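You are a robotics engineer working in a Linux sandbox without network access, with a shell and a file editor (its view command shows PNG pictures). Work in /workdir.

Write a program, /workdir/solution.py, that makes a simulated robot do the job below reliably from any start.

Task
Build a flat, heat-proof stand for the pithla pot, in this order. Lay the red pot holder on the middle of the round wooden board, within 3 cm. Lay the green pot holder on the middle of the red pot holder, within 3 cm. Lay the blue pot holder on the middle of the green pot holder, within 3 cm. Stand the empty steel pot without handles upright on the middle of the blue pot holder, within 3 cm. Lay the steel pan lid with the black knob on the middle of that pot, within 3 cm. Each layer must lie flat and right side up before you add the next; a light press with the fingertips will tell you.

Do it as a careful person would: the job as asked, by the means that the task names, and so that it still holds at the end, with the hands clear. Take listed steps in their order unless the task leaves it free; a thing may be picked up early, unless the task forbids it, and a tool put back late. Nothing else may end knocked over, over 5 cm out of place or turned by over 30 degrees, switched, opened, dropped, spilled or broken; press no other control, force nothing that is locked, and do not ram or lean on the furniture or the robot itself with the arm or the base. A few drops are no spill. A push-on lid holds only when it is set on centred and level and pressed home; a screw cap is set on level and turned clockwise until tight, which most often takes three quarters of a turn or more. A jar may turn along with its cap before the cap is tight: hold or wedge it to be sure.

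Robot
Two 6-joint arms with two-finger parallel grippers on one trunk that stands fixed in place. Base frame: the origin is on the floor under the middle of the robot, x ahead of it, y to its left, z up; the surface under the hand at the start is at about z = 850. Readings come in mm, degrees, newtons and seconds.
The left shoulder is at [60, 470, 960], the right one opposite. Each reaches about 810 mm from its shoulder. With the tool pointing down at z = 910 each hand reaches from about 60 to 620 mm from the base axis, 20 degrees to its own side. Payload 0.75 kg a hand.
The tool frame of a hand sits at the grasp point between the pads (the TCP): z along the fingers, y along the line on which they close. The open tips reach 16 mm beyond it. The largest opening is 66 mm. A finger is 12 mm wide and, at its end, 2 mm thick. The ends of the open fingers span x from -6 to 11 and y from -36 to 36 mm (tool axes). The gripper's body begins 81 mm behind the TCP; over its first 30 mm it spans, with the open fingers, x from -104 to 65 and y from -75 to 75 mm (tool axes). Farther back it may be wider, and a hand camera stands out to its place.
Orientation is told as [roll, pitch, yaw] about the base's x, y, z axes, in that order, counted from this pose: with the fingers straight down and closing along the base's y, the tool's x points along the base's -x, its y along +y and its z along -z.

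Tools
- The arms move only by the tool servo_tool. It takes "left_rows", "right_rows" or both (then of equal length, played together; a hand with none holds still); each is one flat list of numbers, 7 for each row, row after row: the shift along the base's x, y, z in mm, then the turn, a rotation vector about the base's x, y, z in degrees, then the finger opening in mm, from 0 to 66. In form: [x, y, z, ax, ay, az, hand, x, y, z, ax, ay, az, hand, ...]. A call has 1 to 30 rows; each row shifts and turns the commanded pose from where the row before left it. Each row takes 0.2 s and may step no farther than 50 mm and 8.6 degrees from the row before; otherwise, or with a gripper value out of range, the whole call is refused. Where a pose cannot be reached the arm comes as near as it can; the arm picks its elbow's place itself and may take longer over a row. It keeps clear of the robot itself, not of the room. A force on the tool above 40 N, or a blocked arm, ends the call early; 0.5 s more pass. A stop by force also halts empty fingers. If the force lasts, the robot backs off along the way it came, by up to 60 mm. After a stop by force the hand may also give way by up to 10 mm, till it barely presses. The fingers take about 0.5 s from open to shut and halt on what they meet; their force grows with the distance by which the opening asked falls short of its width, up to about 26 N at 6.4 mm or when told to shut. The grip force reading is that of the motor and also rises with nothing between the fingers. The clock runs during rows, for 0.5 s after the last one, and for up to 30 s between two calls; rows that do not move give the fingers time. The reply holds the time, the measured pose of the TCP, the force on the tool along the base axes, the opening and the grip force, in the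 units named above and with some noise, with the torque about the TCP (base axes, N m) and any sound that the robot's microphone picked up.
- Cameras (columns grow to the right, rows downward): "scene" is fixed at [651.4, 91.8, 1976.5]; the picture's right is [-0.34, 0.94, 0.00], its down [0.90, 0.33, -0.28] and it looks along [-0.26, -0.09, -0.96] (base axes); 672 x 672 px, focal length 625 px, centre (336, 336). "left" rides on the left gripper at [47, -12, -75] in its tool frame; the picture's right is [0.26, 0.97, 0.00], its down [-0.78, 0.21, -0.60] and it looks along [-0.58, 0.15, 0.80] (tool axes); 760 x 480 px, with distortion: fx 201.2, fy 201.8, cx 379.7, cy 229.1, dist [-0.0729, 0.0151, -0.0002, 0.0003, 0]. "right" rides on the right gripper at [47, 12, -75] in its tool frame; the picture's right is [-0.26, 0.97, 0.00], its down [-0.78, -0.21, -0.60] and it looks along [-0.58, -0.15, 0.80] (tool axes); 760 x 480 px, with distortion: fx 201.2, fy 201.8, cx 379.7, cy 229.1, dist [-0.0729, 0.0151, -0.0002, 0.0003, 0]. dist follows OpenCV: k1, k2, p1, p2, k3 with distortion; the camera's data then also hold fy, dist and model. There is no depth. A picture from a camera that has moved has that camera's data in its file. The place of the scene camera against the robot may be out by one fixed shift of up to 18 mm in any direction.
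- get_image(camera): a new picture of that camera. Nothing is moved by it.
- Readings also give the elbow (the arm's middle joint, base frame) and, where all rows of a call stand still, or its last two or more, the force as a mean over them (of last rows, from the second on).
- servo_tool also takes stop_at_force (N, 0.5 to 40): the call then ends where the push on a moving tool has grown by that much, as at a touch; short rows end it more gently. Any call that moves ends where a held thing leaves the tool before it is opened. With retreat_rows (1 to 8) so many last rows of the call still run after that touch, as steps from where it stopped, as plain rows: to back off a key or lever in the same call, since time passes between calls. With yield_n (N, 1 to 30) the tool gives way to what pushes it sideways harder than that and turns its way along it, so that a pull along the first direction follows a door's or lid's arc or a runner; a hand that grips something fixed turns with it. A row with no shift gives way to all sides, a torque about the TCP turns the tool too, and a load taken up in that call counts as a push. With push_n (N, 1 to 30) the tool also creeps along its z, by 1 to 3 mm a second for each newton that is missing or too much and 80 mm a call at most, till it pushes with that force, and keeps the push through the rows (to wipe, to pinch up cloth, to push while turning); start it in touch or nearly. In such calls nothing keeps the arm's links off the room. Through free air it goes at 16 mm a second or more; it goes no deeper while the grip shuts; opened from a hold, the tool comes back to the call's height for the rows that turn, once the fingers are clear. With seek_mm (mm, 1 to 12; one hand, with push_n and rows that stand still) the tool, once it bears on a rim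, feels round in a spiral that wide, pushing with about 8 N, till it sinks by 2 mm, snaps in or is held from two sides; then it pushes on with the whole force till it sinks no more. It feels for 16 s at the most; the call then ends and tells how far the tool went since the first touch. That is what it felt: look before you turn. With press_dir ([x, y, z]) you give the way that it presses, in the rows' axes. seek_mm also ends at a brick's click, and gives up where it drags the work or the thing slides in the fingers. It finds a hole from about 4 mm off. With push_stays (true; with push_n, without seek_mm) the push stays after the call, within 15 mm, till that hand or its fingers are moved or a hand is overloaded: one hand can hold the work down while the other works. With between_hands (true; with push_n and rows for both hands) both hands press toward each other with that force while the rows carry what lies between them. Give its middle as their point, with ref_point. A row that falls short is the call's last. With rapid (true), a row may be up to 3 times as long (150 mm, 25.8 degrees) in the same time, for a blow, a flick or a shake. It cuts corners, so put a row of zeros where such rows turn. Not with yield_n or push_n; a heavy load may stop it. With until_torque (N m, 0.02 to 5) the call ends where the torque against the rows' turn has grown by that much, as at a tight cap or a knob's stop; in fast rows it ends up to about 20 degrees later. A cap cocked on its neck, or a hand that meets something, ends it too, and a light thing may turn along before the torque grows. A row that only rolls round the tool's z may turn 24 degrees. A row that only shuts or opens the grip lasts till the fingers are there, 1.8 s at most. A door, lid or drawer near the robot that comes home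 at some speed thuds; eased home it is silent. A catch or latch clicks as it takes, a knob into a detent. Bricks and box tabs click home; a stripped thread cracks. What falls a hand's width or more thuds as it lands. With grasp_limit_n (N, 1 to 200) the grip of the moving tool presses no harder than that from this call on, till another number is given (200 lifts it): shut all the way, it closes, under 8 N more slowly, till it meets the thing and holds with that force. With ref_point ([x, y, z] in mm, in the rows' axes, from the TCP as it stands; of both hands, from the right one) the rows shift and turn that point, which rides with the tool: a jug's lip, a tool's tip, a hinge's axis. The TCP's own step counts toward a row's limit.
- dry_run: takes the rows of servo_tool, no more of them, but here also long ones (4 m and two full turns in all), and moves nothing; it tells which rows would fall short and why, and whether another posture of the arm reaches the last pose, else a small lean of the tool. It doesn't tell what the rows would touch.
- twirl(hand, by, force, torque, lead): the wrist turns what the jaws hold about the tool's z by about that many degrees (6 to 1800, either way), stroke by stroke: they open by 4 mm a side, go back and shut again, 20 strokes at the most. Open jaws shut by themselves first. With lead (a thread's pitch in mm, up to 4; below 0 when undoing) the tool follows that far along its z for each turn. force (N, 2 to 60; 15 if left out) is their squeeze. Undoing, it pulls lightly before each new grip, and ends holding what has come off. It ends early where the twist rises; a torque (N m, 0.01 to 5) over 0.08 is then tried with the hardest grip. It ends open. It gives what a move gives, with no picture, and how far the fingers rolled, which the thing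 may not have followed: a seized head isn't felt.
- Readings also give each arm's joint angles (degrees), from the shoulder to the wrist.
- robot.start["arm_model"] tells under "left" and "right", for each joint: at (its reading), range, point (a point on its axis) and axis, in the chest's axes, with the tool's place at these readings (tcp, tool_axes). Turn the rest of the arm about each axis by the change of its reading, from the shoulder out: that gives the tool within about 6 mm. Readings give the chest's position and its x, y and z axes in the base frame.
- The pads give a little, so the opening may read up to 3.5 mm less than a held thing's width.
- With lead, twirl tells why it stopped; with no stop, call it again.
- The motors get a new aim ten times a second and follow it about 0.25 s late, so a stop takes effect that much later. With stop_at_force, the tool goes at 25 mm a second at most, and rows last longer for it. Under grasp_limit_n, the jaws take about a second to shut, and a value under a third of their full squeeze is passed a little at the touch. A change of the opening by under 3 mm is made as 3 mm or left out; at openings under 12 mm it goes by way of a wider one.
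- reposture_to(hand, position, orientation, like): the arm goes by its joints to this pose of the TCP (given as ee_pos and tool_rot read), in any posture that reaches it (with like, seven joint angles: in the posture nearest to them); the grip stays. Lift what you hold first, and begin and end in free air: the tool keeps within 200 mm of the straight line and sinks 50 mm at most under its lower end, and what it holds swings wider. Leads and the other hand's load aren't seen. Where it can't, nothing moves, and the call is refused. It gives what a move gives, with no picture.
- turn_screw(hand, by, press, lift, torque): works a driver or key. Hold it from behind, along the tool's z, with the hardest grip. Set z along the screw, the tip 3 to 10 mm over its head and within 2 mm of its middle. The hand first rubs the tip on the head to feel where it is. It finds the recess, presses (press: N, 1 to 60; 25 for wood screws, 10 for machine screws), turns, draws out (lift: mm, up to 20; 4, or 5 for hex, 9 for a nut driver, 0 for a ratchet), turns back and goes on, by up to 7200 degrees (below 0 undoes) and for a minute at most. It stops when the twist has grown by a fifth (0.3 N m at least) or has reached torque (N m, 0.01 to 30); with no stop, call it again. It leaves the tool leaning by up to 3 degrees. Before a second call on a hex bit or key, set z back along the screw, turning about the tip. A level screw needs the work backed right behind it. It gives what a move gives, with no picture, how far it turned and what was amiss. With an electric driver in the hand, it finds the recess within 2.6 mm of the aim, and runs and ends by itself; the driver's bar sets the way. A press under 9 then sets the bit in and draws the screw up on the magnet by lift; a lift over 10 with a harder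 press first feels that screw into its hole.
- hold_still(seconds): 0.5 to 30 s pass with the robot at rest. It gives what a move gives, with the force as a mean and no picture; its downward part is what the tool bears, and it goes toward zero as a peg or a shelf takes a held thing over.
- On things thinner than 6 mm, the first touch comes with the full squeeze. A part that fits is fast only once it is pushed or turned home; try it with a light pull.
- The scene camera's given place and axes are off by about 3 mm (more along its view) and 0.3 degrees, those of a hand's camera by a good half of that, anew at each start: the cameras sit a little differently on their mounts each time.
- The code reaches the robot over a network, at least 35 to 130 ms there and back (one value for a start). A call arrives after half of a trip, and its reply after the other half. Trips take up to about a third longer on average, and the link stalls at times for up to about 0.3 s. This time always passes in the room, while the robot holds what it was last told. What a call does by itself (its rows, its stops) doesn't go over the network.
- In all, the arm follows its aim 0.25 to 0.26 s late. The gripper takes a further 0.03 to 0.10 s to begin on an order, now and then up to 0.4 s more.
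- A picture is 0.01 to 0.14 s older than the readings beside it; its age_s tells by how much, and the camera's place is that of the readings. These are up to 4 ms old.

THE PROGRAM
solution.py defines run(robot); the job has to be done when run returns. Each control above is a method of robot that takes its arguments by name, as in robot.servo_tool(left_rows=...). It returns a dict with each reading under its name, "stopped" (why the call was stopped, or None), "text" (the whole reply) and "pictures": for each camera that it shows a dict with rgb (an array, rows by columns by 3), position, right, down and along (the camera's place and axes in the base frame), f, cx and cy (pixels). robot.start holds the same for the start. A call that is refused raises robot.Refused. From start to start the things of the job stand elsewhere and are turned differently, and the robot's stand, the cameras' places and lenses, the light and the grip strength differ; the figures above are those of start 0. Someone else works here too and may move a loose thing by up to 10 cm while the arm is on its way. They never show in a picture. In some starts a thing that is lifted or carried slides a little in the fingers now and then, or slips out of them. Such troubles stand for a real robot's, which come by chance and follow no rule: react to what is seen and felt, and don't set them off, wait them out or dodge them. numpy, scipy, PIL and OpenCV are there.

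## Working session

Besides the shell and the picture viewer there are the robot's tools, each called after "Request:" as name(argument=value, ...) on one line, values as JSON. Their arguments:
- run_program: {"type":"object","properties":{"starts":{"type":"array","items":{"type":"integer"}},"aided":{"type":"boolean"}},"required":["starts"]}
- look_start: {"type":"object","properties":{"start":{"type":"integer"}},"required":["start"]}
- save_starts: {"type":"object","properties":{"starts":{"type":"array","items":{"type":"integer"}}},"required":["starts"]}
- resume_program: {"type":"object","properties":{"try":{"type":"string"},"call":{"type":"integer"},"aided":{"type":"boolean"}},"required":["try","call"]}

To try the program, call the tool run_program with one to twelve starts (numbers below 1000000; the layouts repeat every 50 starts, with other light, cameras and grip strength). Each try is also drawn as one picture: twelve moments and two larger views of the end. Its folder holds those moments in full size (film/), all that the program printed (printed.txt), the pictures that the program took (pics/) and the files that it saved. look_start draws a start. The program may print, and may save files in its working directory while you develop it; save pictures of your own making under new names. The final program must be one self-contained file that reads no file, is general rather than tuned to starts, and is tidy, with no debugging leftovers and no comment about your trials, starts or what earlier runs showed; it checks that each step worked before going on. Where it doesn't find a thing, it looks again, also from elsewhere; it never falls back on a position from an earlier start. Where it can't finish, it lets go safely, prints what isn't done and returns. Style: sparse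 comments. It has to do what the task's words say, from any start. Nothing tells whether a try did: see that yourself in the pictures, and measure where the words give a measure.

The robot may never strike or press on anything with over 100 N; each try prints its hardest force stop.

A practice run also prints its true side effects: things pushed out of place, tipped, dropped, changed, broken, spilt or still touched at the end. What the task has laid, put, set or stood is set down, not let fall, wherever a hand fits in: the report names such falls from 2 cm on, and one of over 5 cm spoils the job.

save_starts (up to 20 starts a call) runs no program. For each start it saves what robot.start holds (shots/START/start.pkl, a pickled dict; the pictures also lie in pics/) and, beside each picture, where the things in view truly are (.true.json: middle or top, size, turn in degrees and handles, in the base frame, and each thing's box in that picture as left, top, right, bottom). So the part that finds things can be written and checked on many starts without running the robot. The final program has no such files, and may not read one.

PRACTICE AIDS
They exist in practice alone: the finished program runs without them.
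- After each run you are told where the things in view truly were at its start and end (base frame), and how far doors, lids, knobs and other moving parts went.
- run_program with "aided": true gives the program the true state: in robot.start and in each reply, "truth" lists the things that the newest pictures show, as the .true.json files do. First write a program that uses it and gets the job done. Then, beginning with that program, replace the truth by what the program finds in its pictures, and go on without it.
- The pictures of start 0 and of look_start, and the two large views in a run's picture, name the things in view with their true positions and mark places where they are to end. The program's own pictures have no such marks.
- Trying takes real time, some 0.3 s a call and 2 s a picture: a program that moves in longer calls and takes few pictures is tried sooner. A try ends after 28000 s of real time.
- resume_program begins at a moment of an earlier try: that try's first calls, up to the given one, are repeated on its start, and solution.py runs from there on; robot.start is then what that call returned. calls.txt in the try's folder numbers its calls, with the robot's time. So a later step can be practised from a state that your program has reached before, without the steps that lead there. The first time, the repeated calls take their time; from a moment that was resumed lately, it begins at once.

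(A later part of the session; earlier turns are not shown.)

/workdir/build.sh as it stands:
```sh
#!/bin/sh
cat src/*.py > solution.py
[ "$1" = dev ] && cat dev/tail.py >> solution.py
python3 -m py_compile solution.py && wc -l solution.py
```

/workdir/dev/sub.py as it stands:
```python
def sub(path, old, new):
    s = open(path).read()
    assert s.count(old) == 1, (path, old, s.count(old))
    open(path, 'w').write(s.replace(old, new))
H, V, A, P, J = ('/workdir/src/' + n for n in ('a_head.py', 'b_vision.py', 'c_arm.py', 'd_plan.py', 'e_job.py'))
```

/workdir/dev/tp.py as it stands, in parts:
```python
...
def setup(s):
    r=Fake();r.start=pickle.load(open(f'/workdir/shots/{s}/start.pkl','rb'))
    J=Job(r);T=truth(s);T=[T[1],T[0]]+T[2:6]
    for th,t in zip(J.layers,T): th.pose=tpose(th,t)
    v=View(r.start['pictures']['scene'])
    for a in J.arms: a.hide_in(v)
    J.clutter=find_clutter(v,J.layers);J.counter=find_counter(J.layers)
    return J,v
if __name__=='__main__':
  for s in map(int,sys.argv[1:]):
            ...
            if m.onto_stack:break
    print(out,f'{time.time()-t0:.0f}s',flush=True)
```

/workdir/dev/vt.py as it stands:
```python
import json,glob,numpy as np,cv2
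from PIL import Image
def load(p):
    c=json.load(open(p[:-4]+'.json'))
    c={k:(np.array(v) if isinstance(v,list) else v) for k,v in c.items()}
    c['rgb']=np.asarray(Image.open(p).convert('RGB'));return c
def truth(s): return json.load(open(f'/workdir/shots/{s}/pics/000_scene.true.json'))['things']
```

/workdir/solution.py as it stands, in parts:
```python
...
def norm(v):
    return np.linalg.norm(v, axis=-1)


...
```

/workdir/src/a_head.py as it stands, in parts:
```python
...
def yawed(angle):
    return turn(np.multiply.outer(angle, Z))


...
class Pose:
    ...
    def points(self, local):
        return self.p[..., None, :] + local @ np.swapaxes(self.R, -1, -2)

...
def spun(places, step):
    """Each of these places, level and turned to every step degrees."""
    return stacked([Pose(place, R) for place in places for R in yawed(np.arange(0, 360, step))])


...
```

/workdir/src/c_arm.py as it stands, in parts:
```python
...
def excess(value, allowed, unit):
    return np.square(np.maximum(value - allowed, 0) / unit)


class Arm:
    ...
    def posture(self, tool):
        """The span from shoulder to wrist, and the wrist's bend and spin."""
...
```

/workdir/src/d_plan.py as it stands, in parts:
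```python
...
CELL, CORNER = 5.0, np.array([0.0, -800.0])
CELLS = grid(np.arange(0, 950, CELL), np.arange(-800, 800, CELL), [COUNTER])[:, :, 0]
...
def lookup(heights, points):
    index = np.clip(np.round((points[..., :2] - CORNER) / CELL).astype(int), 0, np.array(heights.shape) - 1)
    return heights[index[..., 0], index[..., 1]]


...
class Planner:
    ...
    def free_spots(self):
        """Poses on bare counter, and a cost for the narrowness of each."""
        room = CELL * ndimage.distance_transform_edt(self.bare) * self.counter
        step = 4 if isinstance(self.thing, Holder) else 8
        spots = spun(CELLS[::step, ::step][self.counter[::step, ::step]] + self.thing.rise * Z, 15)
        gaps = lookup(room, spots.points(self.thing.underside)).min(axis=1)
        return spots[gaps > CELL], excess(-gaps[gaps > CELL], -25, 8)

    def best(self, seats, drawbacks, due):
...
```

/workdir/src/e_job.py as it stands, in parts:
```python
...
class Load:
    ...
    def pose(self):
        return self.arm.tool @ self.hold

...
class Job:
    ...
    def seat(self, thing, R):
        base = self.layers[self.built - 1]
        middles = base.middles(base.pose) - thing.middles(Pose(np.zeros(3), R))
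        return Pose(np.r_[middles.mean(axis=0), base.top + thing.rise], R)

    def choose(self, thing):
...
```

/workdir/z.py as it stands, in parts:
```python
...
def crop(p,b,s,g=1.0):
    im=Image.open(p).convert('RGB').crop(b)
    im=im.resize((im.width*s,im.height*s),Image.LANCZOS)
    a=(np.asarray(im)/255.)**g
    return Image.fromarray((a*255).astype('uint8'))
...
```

Request:
run_program(starts=[40,41,42,43,44,45,46,47,48,49], aided=false)

```text
start 40: the program ran to its end; ended at 399 s after 356 calls; force stops 0; side effects: none; picture: runs/026_start40/film.png
truly, at the start (base frame, mm): pot holder middle [379.0, 417.0, 856.0], turned 27.0 degrees; round rolling board middle [420.0, 70.0, 861.0], turned -90.0 degrees; pot holder middle [400.0, -170.0, 856.0], turned -90.0 degrees; pot holder middle [392.0, -376.0, 856.0], turned -92.0 degrees; small steel pot middle [612.0, -201.0, 894.0], turned -92.0 degrees; steel pan lid middle [640.0, 290.0, 870.0], turned -90.0 degrees
truly, at the end (base frame, mm): pot holder middle [416.0, 75.0, 878.0], turned 0.0 degrees; round rolling board middle [417.0, 71.0, 861.0], turned -89.0 degrees; pot holder middle [415.0, 61.0, 888.0], turned 150.0 degrees; pot holder middle [425.0, 58.0, 899.0], turned 180.0 degrees; small steel pot middle [422.0, 60.0, 947.0], turned -78.0 degrees; steel pan lid middle [424.0, 61.0, 1011.0], turned -107.0 degrees
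truly, parts that move: top brown cabinet drawer slides from 0 (shut) to 575 (open) mm: 0 at the start, 0 to 0 on the way, 0 at the end; second brown cabinet drawer slides from 0 (shut) to 575 (open) mm: 0 at the start, 0 to 0 on the way, 0 at the end
Done: each layer lies flat on the middle of the one below.

start 41: the program ran to its end; ended at 544 s after 502 calls; force stops 0; side effects: none; picture: runs/026_start41/film.png
truly, at the start (base frame, mm): pot holder middle [345.0, 537.0, 856.0], turned -84.0 degrees; round rolling board middle [479.0, 121.0, 861.0], turned 101.0 degrees; pot holder middle [314.0, -146.0, 856.0], turned 176.0 degrees; pot holder middle [330.0, -372.0, 856.0], turned 90.0 degrees; small steel pot middle [665.0, -128.0, 894.0], turned -178.0 degrees; steel pan lid middle [590.0, 390.0, 870.0], turned -90.0 degrees
truly, at the end (base frame, mm): pot holder middle [476.0, 134.0, 878.0], turned -3.0 degrees; round rolling board middle [479.0, 121.0, 861.0], turned 101.0 degrees; pot holder middle [470.0, 123.0, 888.0], turned 87.0 degrees; pot holder middle [474.0, 123.0, 899.0], turned 57.0 degrees; small steel pot middle [474.0, 123.0, 947.0], turned 177.0 degrees; steel pan lid middle [468.0, 122.0, 1011.0], turned -91.0 degrees; chopped green chilli bowl middle [340.0, -540.0, 868.0], turned -90.0 degrees
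truly, parts that move: top brown cabinet drawer slides from 0 (shut) to 575 (open) mm: 0 at the start, 0 to 0 on the way, 0 at the end; second brown cabinet drawer slides from 0 (shut) to 575 (open) mm: 0 at the start, 0 to 0 on the way, 0 at the end; tap lever turns from 0 (shut) to 40 (open) degrees: 0 at the start, 0 to 0 on the way, 0 at the end; pot cupboard drawer slides from 0 (shut) to 575 (open) mm: 0 at the start, 0 to 0 on the way, 0 at the end
Done: each layer lies flat on the middle of the one below.

start 42: the program ran to its end; ended at 569 s after 522 calls; force stops 0; side effects: none; picture: runs/026_start42/film.png
truly, at the start (base frame, mm): pot holder middle [318.0, 410.0, 856.0], turned -101.0 degrees; round rolling board middle [370.0, 120.0, 861.0], turned -90.0 degrees; pot holder middle [350.0, -120.0, 856.0], turned -90.0 degrees; pot holder middle [317.0, -373.0, 856.0], turned 95.0 degrees; small steel pot middle [628.0, -186.0, 894.0], turned -90.0 degrees; steel pan lid middle [590.0, 340.0, 870.0], turned -90.0 degrees
truly, at the end (base frame, mm): pot holder middle [376.0, 127.0, 878.0], turned -62.0 degrees; round rolling board middle [370.0, 120.0, 861.0], turned -90.0 degrees; pot holder middle [376.0, 125.0, 888.0], turned -7.0 degrees; pot holder middle [379.0, 121.0, 899.0], turned -34.0 degrees; small steel pot middle [371.0, 122.0, 947.0], turned -89.0 degrees; steel pan lid middle [366.0, 124.0, 1010.0], turned -89.0 degrees; chopped green chilli bowl middle [340.0, -590.0, 868.0], turned -90.0 degrees
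truly, parts that move: top brown cabinet drawer slides from 0 (shut) to 575 (open) mm: 0 at the start, 0 to 0 on the way, 0 at the end; second brown cabinet drawer slides from 0 (shut) to 575 (open) mm: 0 at the start, 0 to 0 on the way, 0 at the end; pot cupboard drawer slides from 0 (shut) to 575 (open) mm: 0 at the start, 0 to 0 on the way, 0 at the end
Trying again: the green pot holder is not where it was
Trying again: the green pot holder is not where it was
Done: each layer lies flat on the middle of the one below.

start 43: the program ran to its end; ended at 612 s after 596 calls; force stops 0; side effects: none; picture: runs/026_start43/film.png
truly, at the start (base frame, mm): pot holder middle [305.0, 361.0, 856.0], turned -8.0 degrees; round rolling board middle [370.0, 120.0, 861.0], turned -90.0 degrees; pot holder middle [310.0, -116.0, 856.0], turned 98.0 degrees; pot holder middle [368.0, -413.0, 856.0], turned -179.0 degrees; small steel pot middle [599.0, -166.0, 894.0], turned -73.0 degrees; steel pan lid middle [590.0, 340.0, 870.0], turned -90.0 degrees; chopped coriander bowl middle [655.0, -340.0, 868.0], turned -90.0 degrees; top brown cabinet drawer middle [521.0, 150.0, 728.0], slid to 0.0 (shut 0.0, open 575.0)
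truly, at the end (base frame, mm): pot holder middle [364.0, 130.0, 878.0], turned 3.0 degrees; round rolling board middle [369.0, 120.0, 861.0], turned -90.0 degrees; pot holder middle [371.0, 121.0, 888.0], turned -57.0 degrees; pot holder middle [360.0, 108.0, 898.0], turned 150.0 degrees; small steel pot middle [361.0, 119.0, 947.0], turned -67.0 degrees; steel pan lid middle [360.0, 121.0, 1011.0], turned -91.0 degrees; chopped green chilli bowl middle [340.0, -590.0, 868.0], turned -90.0 degrees
truly, parts that move: top brown cabinet drawer slides from 0 (shut) to 575 (open) mm: 0 at the start, 0 to 0 on the way, 0 at the end; second brown cabinet drawer slides from 0 (shut) to 575 (open) mm: 0 at the start, 0 to 0 on the way, 0 at the end
Trying again: the red pot holder is not where it was
Trying again: the left arm was stopped: stopped in row 3 (left hand): the held thing left the tool; the commanded pose is now the measured one
Done: each layer lies flat on the middle of the one below.

start 44: the program ran to its end; ended at 512 s after 480 calls; force stops 0; side effects: none; picture: runs/026_start44/film.png
truly, at the start (base frame, mm): pot holder middle [349.0, 375.0, 856.0], turned -1.0 degrees; round rolling board middle [370.0, 120.0, 861.0], turned -90.0 degrees; pot holder middle [382.0, -118.0, 856.0], turned 175.0 degrees; pot holder middle [308.0, -380.0, 856.0], turned 89.0 degrees; small steel pot middle [581.0, -66.0, 894.0], turned 88.0 degrees; steel pan lid middle [590.0, 340.0, 870.0], turned -90.0 degrees; top brown cabinet drawer middle [521.0, 150.0, 728.0], slid to 0.0 (shut 0.0, open 575.0)
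truly, at the end (base frame, mm): pot holder middle [425.0, 137.0, 878.0], turned -2.0 degrees; round rolling board middle [422.0, 130.0, 861.0], turned -90.0 degrees; pot holder middle [414.0, 132.0, 888.0], turned 117.0 degrees; pot holder middle [417.0, 136.0, 899.0], turned 87.0 degrees; small steel pot middle [421.0, 139.0, 947.0], turned 87.0 degrees; steel pan lid middle [417.0, 142.0, 1011.0], turned -91.0 degrees
truly, parts that move: top brown cabinet drawer slides from 0 (shut) to 575 (open) mm: 0 at the start, 0 to 0 on the way, 0 at the end; second brown cabinet drawer slides from 0 (shut) to 575 (open) mm: 0 at the start, 0 to 0 on the way, 0 at the end; pot cupboard drawer slides from 0 (shut) to 575 (open) mm: 0 at the start, 0 to 0 on the way, 0 at the end
Done: each layer lies flat on the middle of the one below.

start 45: the program ran to its end; ended at 449 s after 446 calls; force stops 0; side effects: none; picture: runs/026_start45/film.png
truly, at the start (base frame, mm): pot holder middle [322.0, 383.0, 856.0], turned 159.0 degrees; round rolling board middle [370.0, 120.0, 861.0], turned -90.0 degrees; pot holder middle [339.0, -128.0, 856.0], turned -179.0 degrees; pot holder middle [390.0, -359.0, 856.0], turned 95.0 degrees; small steel pot middle [552.0, -158.0, 894.0], turned -96.0 degrees; steel pan lid middle [590.0, 340.0, 870.0], turned -90.0 degrees; top brown cabinet drawer middle [521.0, 150.0, 728.0], slid to 0.0 (shut 0.0, open 575.0)
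truly, at the end (base frame, mm): pot holder middle [414.0, 146.0, 878.0], turned 132.0 degrees; round rolling board middle [427.0, 139.0, 861.0], turned -91.0 degrees; pot holder middle [414.0, 144.0, 888.0], turned 84.0 degrees; pot holder middle [416.0, 138.0, 899.0], turned 116.0 degrees; small steel pot middle [418.0, 146.0, 947.0], turned -103.0 degrees; steel pan lid middle [416.0, 145.0, 1011.0], turned -91.0 degrees
truly, parts that move: top brown cabinet drawer slides from 0 (shut) to 575 (open) mm: 0 at the start, 0 to 0 on the way, 0 at the end; second brown cabinet drawer slides from 0 (shut) to 575 (open) mm: 0 at the start, 0 to 0 on the way, 0 at the end
Done: each layer lies flat on the middle of the one below.

start 46: the program ran to its end; ended at 399 s after 390 calls; force stops 0; side effects: none; picture: runs/026_start46/film.png
truly, at the start (base frame, mm): pot holder middle [308.0, 369.0, 856.0], turned -178.0 degrees; round rolling board middle [370.0, 120.0, 861.0], turned -90.0 degrees; pot holder middle [350.0, -120.0, 856.0], turned -90.0 degrees; pot holder middle [323.0, -336.0, 856.0], turned -3.0 degrees; small steel pot middle [638.0, -153.0, 894.0], turned 16.0 degrees; steel pan lid middle [590.0, 340.0, 870.0], turned -90.0 degrees; chopped coriander bowl middle [655.0, -340.0, 868.0], turned -90.0 degrees
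truly, at the end (base frame, mm): pot holder middle [361.0, 123.0, 878.0], turned 133.0 degrees; round rolling board middle [370.0, 120.0, 861.0], turned -90.0 degrees; pot holder middle [365.0, 124.0, 888.0], turned 104.0 degrees; pot holder middle [370.0, 117.0, 899.0], turned 150.0 degrees; small steel pot middle [368.0, 118.0, 947.0], turned 28.0 degrees; steel pan lid middle [367.0, 118.0, 1011.0], turned -92.0 degrees
truly, parts that move: top brown cabinet drawer slides from 0 (shut) to 575 (open) mm: 0 at the start, 0 to 0 on the way, 0 at the end; second brown cabinet drawer slides from 0 (shut) to 575 (open) mm: 0 at the start, 0 to 0 on the way, 0 at the end
Done: each layer lies flat on the middle of the one below.

start 47: the program ran to its end; ended at 383 s after 380 calls; force stops 0; side effects: milk pot tipped; milk pot is still touched; milk pot was dropped, not set down; picture: runs/026_start47/film.png
truly, at the start (base frame, mm): pot holder middle [357.0, 423.0, 856.0], turned -84.0 degrees; round rolling board middle [420.0, 170.0, 861.0], turned -90.0 degrees; pot holder middle [395.0, -71.0, 856.0], turned -179.0 degrees; pot holder middle [410.0, -299.0, 856.0], turned 87.0 degrees; small steel pot middle [630.0, -127.0, 894.0], turned -171.0 degrees; steel pan lid middle [640.0, 390.0, 870.0], turned -90.0 degrees; top brown cabinet drawer middle [571.0, 200.0, 728.0], slid to 0.0 (shut 0.0, open 575.0)
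truly, at the end (base frame, mm): pot holder middle [414.0, 176.0, 878.0], turned -43.0 degrees; round rolling board middle [418.0, 173.0, 861.0], turned -88.0 degrees; pot holder middle [408.0, 172.0, 888.0], turned 78.0 degrees; pot holder middle [413.0, 172.0, 899.0], turned 106.0 degrees; small steel pot middle [237.0, -18.0, 868.0], turned -163.0 degrees; steel pan lid middle [640.0, 390.0, 870.0], turned -90.0 degrees
truly, parts that move: top brown cabinet drawer slides from 0 (shut) to 575 (open) mm: 0 at the start, 0 to 0 on the way, 0 at the end; second brown cabinet drawer slides from 0 (shut) to 575 (open) mm: 0 at the start, 0 to 0 on the way, 0 at the end
Trying again: the left arm was stopped: stopped in row 4 (left hand): the held thing left the tool; the commanded pose is now the measured one
Stopped: no grip on the steel pot is within reach. Not in place: steel pot, pan lid.

start 48: the program ran to its end; ended at 378 s after 351 calls; force stops 0; side effects: none; picture: runs/026_start48/film.png
truly, at the start (base frame, mm): pot holder middle [379.0, 382.0, 856.0], turned -158.0 degrees; round rolling board middle [420.0, 70.0, 861.0], turned -90.0 degrees; pot holder middle [417.0, -169.0, 856.0], turned 90.0 degrees; pot holder middle [422.0, -381.0, 856.0], turned -90.0 degrees; small steel pot middle [642.0, -215.0, 894.0], turned -88.0 degrees; steel pan lid middle [680.0, 254.0, 870.0], turned -88.0 degrees; top brown cabinet drawer middle [571.0, 100.0, 728.0], slid to 0.0 (shut 0.0, open 575.0)
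truly, at the end (base frame, mm): pot holder middle [412.0, 69.0, 878.0], turned 106.0 degrees; round rolling board middle [420.0, 67.0, 861.0], turned -89.0 degrees; pot holder middle [420.0, 64.0, 888.0], turned 137.0 degrees; pot holder middle [430.0, 61.0, 898.0], turned 164.0 degrees; small steel pot middle [429.0, 62.0, 947.0], turned -63.0 degrees; steel pan lid middle [428.0, 68.0, 1011.0], turned -86.0 degrees
truly, parts that move: top brown cabinet drawer slides from 0 (shut) to 575 (open) mm: 0 at the start, 0 to 0 on the way, 0 at the end; second brown cabinet drawer slides from 0 (shut) to 575 (open) mm: 0 at the start, 0 to 0 on the way, 0 at the end
Trying again: the left arm was stopped: stopped in row 8 (left hand): the held thing left the tool; the commanded pose is now the measured one
Done: each layer lies flat on the middle of the one below.

start 49: the program ran to its end; ended at 348 s after 356 calls; force stops 0; side effects: none; picture: runs/026_start49/film.png
truly, at the start (base frame, mm): pot holder middle [339.0, 367.0, 856.0], turned 17.0 degrees; round rolling board middle [370.0, 70.0, 861.0], turned -90.0 degrees; pot holder middle [350.0, -170.0, 856.0], turned -90.0 degrees; pot holder middle [331.0, -381.0, 856.0], turned -4.0 degrees; small steel pot middle [643.0, -212.0, 894.0], turned 159.0 degrees; steel pan lid middle [636.0, 263.0, 870.0], turned 90.0 degrees; top brown cabinet drawer middle [521.0, 100.0, 728.0], slid to 0.0 (shut 0.0, open 575.0)
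truly, at the end (base frame, mm): pot holder middle [365.0, 78.0, 878.0], turned 0.0 degrees; round rolling board middle [367.0, 71.0, 861.0], turned -89.0 degrees; pot holder middle [362.0, 65.0, 888.0], turned 148.0 degrees; pot holder middle [362.0, 64.0, 899.0], turned 120.0 degrees; small steel pot middle [363.0, 61.0, 947.0], turned -173.0 degrees; steel pan lid middle [364.0, 62.0, 1011.0], turned 88.0 degrees
truly, parts that move: top brown cabinet drawer slides from 0 (shut) to 575 (open) mm: 0 at the start, 0 to 0 on the way, 0 at the end
Done: each layer lies flat on the middle of the one below.
```

View /workdir/runs/026_start47/film.png

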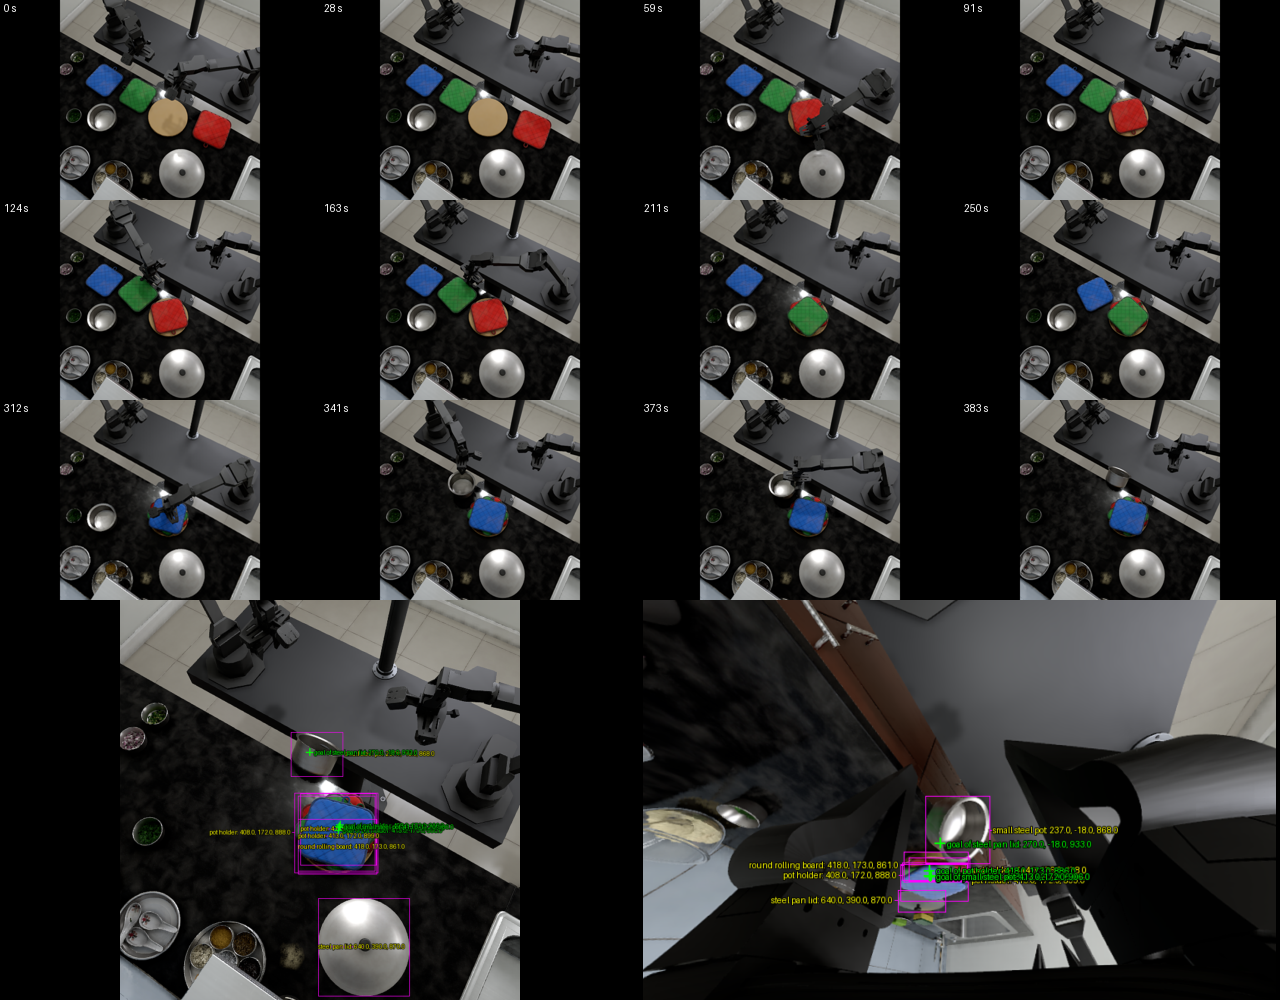

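```bash
cd /workdir && cat src/*.py | cmp - solution.py && echo "solution.py = src" && cp solution.py solution_026.py && tail -42 runs/026_start47/calls.txt | tr '\n' ';' && ls runs/026_start47/pics/*.png | sed 's/.*\///' | sort -n | tail -14 | tr '\n' ' ' && python3 - <<'EOF'
import numpy as np
E={40:[(417,71),(416,75),(415,61),(425,58),(422,60),(424,61)],41:[(479,121),(476,134),(470,123),(474,123),(474,123),(468,122)],
42:[(370,120),(376,127),(376,125),(379,121),(371,122),(366,124)],43:[(369,120),(364,130),(371,121),(360,108),(361,119),(360,121)],
44:[(422,130),(425,137),(414,132),(417,136),(421,139),(417,142)],45:[(427,139),(414,146),(414,144),(416,138),(418,146),(416,145)],
46:[(370,120),(361,123),(365,124),(370,117),(368,118),(367,118)],48:[(420,67),(412,69),(420,64),(430,61),(429,62),(428,68)],
49:[(367,71),(365,78),(362,65),(362,64),(363,61),(364,62)]}
print()
for s,p in E.items(): print(s,np.linalg.norm(np.diff(p,axis=0),axis=1).round())
EOF
```

```text
solution.py = src
339 340.1 s servo_tool;340 340.1 s get_image;341 341.2 s servo_tool;342 341.2 s get_image;343 342.3 s servo_tool;344 343.0 s servo_tool;345 343.8 s servo_tool;346 344.6 s servo_tool;347 345.3 s servo_tool;348 346.1 s servo_tool;349 346.8 s servo_tool;350 347.6 s servo_tool;351 348.4 s servo_tool;352 349.1 s servo_tool;353 349.9 s servo_tool;354 350.6 s servo_tool;355 351.4 s servo_tool;356 352.3 s servo_tool;357 353.3 s servo_tool;358 354.3 s servo_tool;359 355.9 s servo_tool;360 357.4 s servo_tool;361 360.2 s servo_tool;362 360.3 s get_image;363 364.2 s servo_tool;364 364.2 s get_image;365 365.6 s servo_tool;366 365.7 s get_image;367 366.9 s servo_tool;368 366.9 s get_image;369 368.3 s servo_tool;370 370.1 s servo_tool;371 371.4 s servo_tool;372 372.6 s servo_tool;373 372.6 s get_image;374 372.9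 s get_image;375 375.5 s servo_tool;376 377.2 s servo_tool;377 378.8 s servo_tool;378 382.0 s servo_tool;379 382.0 s get_image;380 383.2 s get_image;361_right.png 363_right.png 365_right.png 367_right.png 369_right.png 371_scene.png 392_scene.png 394_left.png 396_left.png 398_left.png 403_left.png 404_scene.png 409_scene.png 410_scene.png 
40 [ 4. 14. 10.  4.  2.]
41 [13. 13.  4.  0.  6.]
42 [9. 2. 5. 8. 5.]
43 [11. 11. 17. 11.  2.]
44 [ 8. 12.  5.  5.  5.]
45 [15.  2.  6.  8.  2.]
46 [9. 4. 9. 2. 1.]
48 [ 8.  9. 10.  1.  6.]
49 [ 7. 13.  1.  3.  1.]
```

```bash
cd /workdir && python3 - <<'EOF'
from PIL import Image
import json
d='runs/026_start47/pics/'
W=Image.new('RGB',(1140,740))
for i,n in enumerate(('398_left','403_left')): W.paste(Image.open(d+n+'.png').convert('RGB').resize((570,360)),(570*i,0))
for i,n in enumerate(('392_scene','404_scene','409_scene')): W.paste(Image.open(d+n+'.png').convert('RGB').crop((220,180,480,440)).resize((380,380),Image.LANCZOS),(380*i,360))
W.save('/tmp/v.png')
for n in ('398_left','403_left'): print(json.load(open(d+n+'.json'))['position'])
EOF
cat dev/st10.py | head -30; python3 dev/st10.py 017 020 023 024 025 2>&1 | tail -22 | cut -c1-200
```

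```text
[336.6, 60.2, 1014.7]
[338.7, 55.1, 1018.1]
import re,glob,sys
for f in sorted(sum([glob.glob(f'/workdir/runs/{p}*/log.txt') for p in sys.argv[1:]],[])):
    L=open(f).read().split('\n');ch=''
    for i,l in enumerate(L):
        if '=> choose' in l: ch=l[12:62]
        if l.startswith('TROUBLE lay') and ('left the tool' in l or ('not in the fingers' in l and 'take' not in L[i-1])):
            last=[x for x in L[:i] if re.match(r'\s+\[\d+\] [lr] p',x)][-1]
            stage=[x for x in L[:i] if re.match(r'(CARRY|TAKE|ALIGN|SET_DOWN)',x)][-1].split()[0]
            nxt=[x for x in L[i:] if 'PIC' in x and 'scene' in x][:1]
            print(f.split('/')[-2],ch[:44],stage,last[:36].strip(),'->',nxt[0].split('truth')[-1] if nxt else '')
017_start34 blue  right cost 10 lean 15 camx -1.0 stack  TAKE [204] r p [ 453.4 -371.5  888.2] l ->  [360.0, -381.0, 856.0] yaw -84.0 tilt 0 z [850.0, 862.0]
017_start39 pan l left cost 2 lean 20 camx -0.9 stack [3 CARRY [436] l p [ 558.2  353.9 1025.8] l ->  [575.0, 369.0, 870.0] yaw -88.0 tilt 0 z [850.0, 889.0]
020_start51 pan l left cost 3 lean 20 camx -0.9 stack [3 CARRY [415] l p [ 578.9  369.  1029.5] l ->  [590.0, 388.0, 870.0] yaw -90.0 tilt 0 z [850.0, 889.0]
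020_start54 red p left cost 1 lean 0 camx 1.0 stack [363 CARRY [40] l p [376.1 369.4 934.5] lead ->  [344.0, 353.0, 856.0] yaw -16.0 tilt 0 z [850.0, 862.0]
020_start57 red p left cost 1 lean 0 camx -1.0 stack [35 CARRY [40] l p [448.4 243.1 938.3] lead ->  [356.0, 315.0, 866.0] yaw -97.0 tilt 8 z [848.0, 884.0]
023_start59 red p left cost 1 lean 0 camx -1.0 stack [40 CARRY [44] l p [402.7 263.8 941.3] lead ->  [395.0, 224.0, 878.0] yaw 2.0 tilt 0 z [872.0, 884.0]
023_start59 blue  left cost 19 lean 15 camx 1.0 relay [  TAKE [532] l p [431.8 244.2 937.6] lead ->  [424.0, 150.0, 899.0] yaw -3.0 tilt 2 z [889.0, 910.0]
024_start68 green left cost 2 lean 0 camx 1.0 stack [311 CARRY [147] l p [299.6  12.5 907.7] lead ->  [320.0, -64.0, 856.0] yaw 14.0 tilt 0 z [850.0, 862.0]
024_start68 steel left cost 1 lean 12 camx 0.9 stack [31 CARRY [384] l p [ 286.4   24.8 1014.7] l ->  [297.0, -12.0, 894.0] yaw 175.0 tilt 0 z [850.0, 938.0]
024_start70 pan l left cost 2 lean 20 camx -0.8 stack [3 CARRY [289] l p [561.2 305.6 988.9] lead ->  [581.0, 329.0, 870.0] yaw -90.0 tilt 0 z [850.0, 889.0]
025_start81 blue  right cost 10 lean 0 camx -1.0 relay [ TAKE [224] r p [ 404.3 -356.6  887.3] l ->  [314.0, -352.0, 856.0] yaw -93.0 tilt 0 z [850.0, 862.0]
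025_start81 blue  right cost 12 lean 0 camx 1.0 relay [3 CARRY [253] r p [ 393.4 -318.8  910.3] l ->  [316.0, -321.0, 856.0] yaw -103.0 tilt 0 z [850.0, 862.0]
025_start88 green left cost 7 lean 15 camx 1.0 stack [38 TAKE [154] l p [285.  -43.5 905.5] lead ->  [325.0, -119.0, 856.0] yaw 29.0 tilt 0 z [850.0, 862.0]
025_start88 blue  left cost 8 lean 15 camx -1.0 stack [3 TAKE [305] l p [256.3 -47.4 888.7] lead ->  [324.0, -117.0, 856.0] yaw 45.0 tilt 0 z [850.0, 862.0]
025_start88 pan l left cost 3 lean 20 camx -0.7 stack [3 CARRY [453] l p [593.3 338.  925.8] lead ->  [592.0, 338.0, 870.0] yaw -89.0 tilt 0 z [850.0, 889.0]
```

View /tmp/v.png

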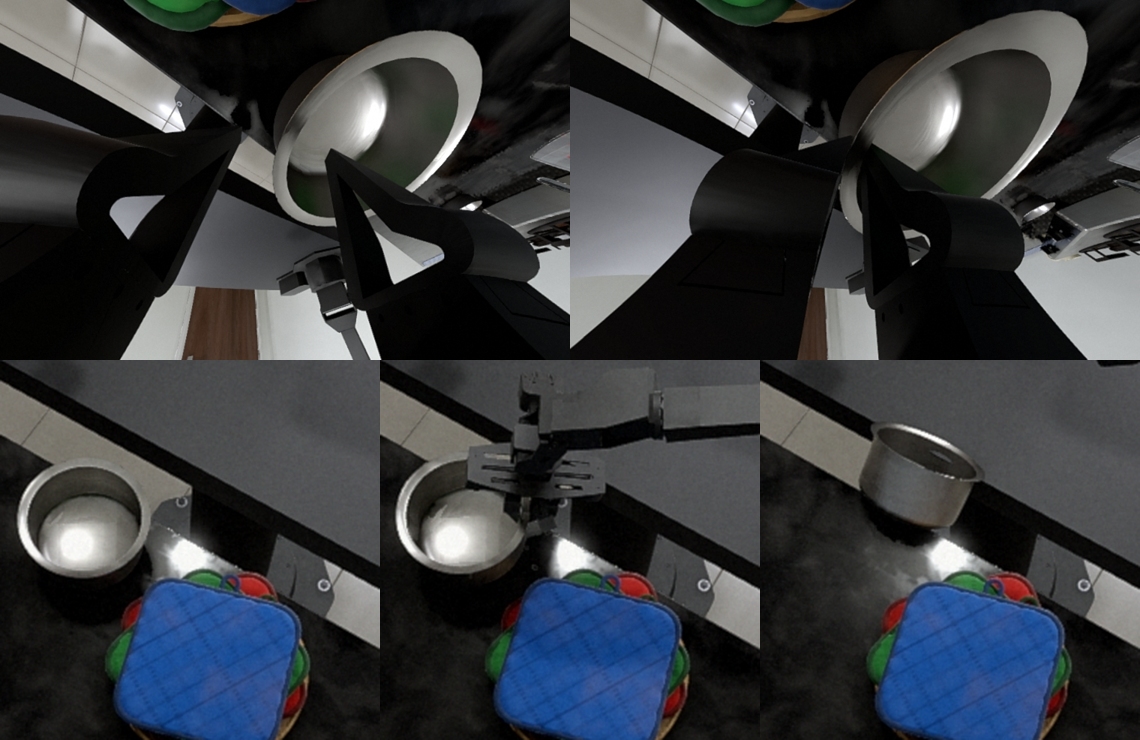

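```bash
cd /workdir/dev && cat > tedge.py <<'EOF'
from tp import *
from multiprocessing import Pool
def one(s):
    J,v=setup(s)
    for base,th in zip(J.layers[:3],J.layers[1:4]):
        J.built=J.layers.index(th); th.pose=J.seat(th,yawed(60*J.built))
    th=J.layers[4]; J.built=4; out=[]; t0=time.time()
    inland=CELL*ndimage.distance_transform_edt(J.counter)
    for k in range(3):
        m=J.choose(th); g=th.pose@m.grip
        out.append(f"{m.arm.side[0]}{m.cost:.0f} L{np.degrees(np.arccos(min(1,-g.R[2,2]))):.0f} s{m.arm.posture(g)[0]:.0f},{m.arm.posture(m.goal@m.grip)[0]:.0f}"+('' if m.onto_stack else f" >{m.goal.p[:2]} in{lookup(inland,m.goal.p):.0f}"))
        th.pose=m.goal
        if m.onto_stack: break
    return f"{s} {J.layers[0].pose.p[:2]} "+' | '.join(out)+f" {time.time()-t0:.0f}s"
if __name__=='__main__':
    print('\n'.join(Pool(2).map(one,range(40))))
EOF
export OMP_NUM_THREADS=1 OPENBLAS_NUM_THREADS=1
python3 tedge.py > /tmp/before.txt
python3 - <<'EOF'
from sub import *
sub(P,'''        """Poses on bare counter, and a cost for the narrowness of each."""
        room = CELL * ndimage.distance_transform_edt(self.bare) * self.counter
        step = 4 if isinstance(self.thing, Holder) else 8
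        spots = spun(CELLS[::step, ::step][self.counter[::step, ::step]] + self.thing.rise * Z, 15)
        gaps = lookup(room, spots.points(self.thing.underside)).min(axis=1)
        return spots[gaps > CELL], excess(-gaps[gaps > CELL], -25, 8)
''','''        """Poses on bare counter, and a cost for each that is narrow or from which the thing could topple off."""
        room, inland = (CELL * ndimage.distance_transform_edt(cells) for cells in (self.bare, self.counter))
        spots = spun(CELLS[::4, ::4][self.counter[::4, ::4]] + self.thing.rise * Z, 15)
        under = spots.points(self.thing.underside)
        gaps, margins = lookup(room * self.counter, under).min(axis=1), lookup(inland, under).min(axis=1)
        costs = excess(-gaps, -25, 8) + excess(-margins, -self.thing.height, 20)
        return spots[gaps > CELL], costs[gaps > CELL]
''')
EOF
python3 tedge.py > /tmp/after.txt; paste -d'#' /tmp/before.txt /tmp/after.txt | grep '>' | sed 's/#[0-9]* \[[^]]*\]/  =>/'
```

```text
1 [370. 170.] r8 L12 s542,439 >[320. -40.] in86 | l1 L12 s487,387 1s  => r11 L12 s542,485 >[420. -40.] in186 | l3 L12 s536,387 4s
8 [420. 120.] r18 L20 s544,402 >[360. -80.] in100 | l5 L12 s538,460 3s  => r28 L20 s544,406 >[ 400. -100.] in140 | l16 L20 s548,443 7s
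9 [420. 120.] r24 L30 s546,372 >[360. -80.] in115 | l5 L12 s538,460 2s  => r32 L30 s546,374 >[ 400. -100.] in155 | l16 L20 s548,443 6s
11 [370. 170.] r7 L12 s515,439 >[320. -40.] in106 | l1 L12 s487,387 1s  => r8 L12 s515,448 >[380. -60.] in169 | l3 L12 s531,387 3s
12 [370. 120.] r10 L12 s509,372 >[ 320. -120.] in89 | l5 L20 s531,394 1s  => r10 L30 s475,534 3s
14 [420. 120.] r17 L12 s537,391 >[ 360. -120.] in85 | l11 L20 s546,426 2s  => r27 L12 s537,428 >[ 400. -100.] in126 | l16 L20 s548,443 6s
17 [370. 120.] r10 L12 s496,361 >[ 320. -120.] in105 | l5 L20 s531,394 1s  => r10 L30 s427,534 3s
18 [318. 176.] r9 L12 s546,444 >[360. -40.] in141 | l1 L12 s505,352 1s  => r9 L12 s546,454 >[380. -40.] in161 | l2 L12 s515,352 3s
24 [370. 120.] r10 L12 s503,362 >[ 320. -120.] in115 | l5 L20 s531,394 1s  => r10 L12 s503,398 >[ 360. -100.] in155 | l5 L20 s529,394 4s
25 [331. 207.] r9 L12 s551,439 >[320. -40.] in115 | l1 L12 s487,343 2s  => r9 L12 s551,481 >[380. -20.] in175 | l1 L12 s499,343 5s
29 [370. 170.] r8 L12 s536,439 >[320. -40.] in115 | l1 L12 s487,387 1s  => r9 L12 s536,439 >[360. -60.] in152 | l2 L12 s522,387 3s
30 [370. 170.] r12 L20 s535,402 >[360. -80.] in108 | l4 L12 s538,383 1s  => r12 L20 s535,462 >[420. -40.] in170 | l3 L12 s536,387 3s
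31 [370. 170.] r16 L30 s535,370 >[320. -40.] in105 | l1 L12 s487,387 1s  => r17 L30 s535,380 >[380. -60.] in165 | l3 L12 s531,387 3s
33 [370. 170.] r9 L12 s545,439 >[320. -40.] in90 | l1 L12 s487,387 1s  => r11 L12 s545,485 >[420. -40.] in187 | l3 L12 s536,387 4s
34 [370. 120.] r10 L12 s503,362 >[ 320. -120.] in120 | l5 L20 s531,394 1s  => r10 L12 s503,398 >[ 360. -100.] in160 | l5 L20 s529,394 4s
39 [370. 170.] r16 L30 s535,370 >[320. -40.] in100 | l1 L12 s487,387 1s  => r17 L30 s535,380 >[380. -60.] in160 | l3 L12 s531,387 3s
```

```bash
cd /workdir && ./build.sh dev
```

```text
1250 solution.py
```

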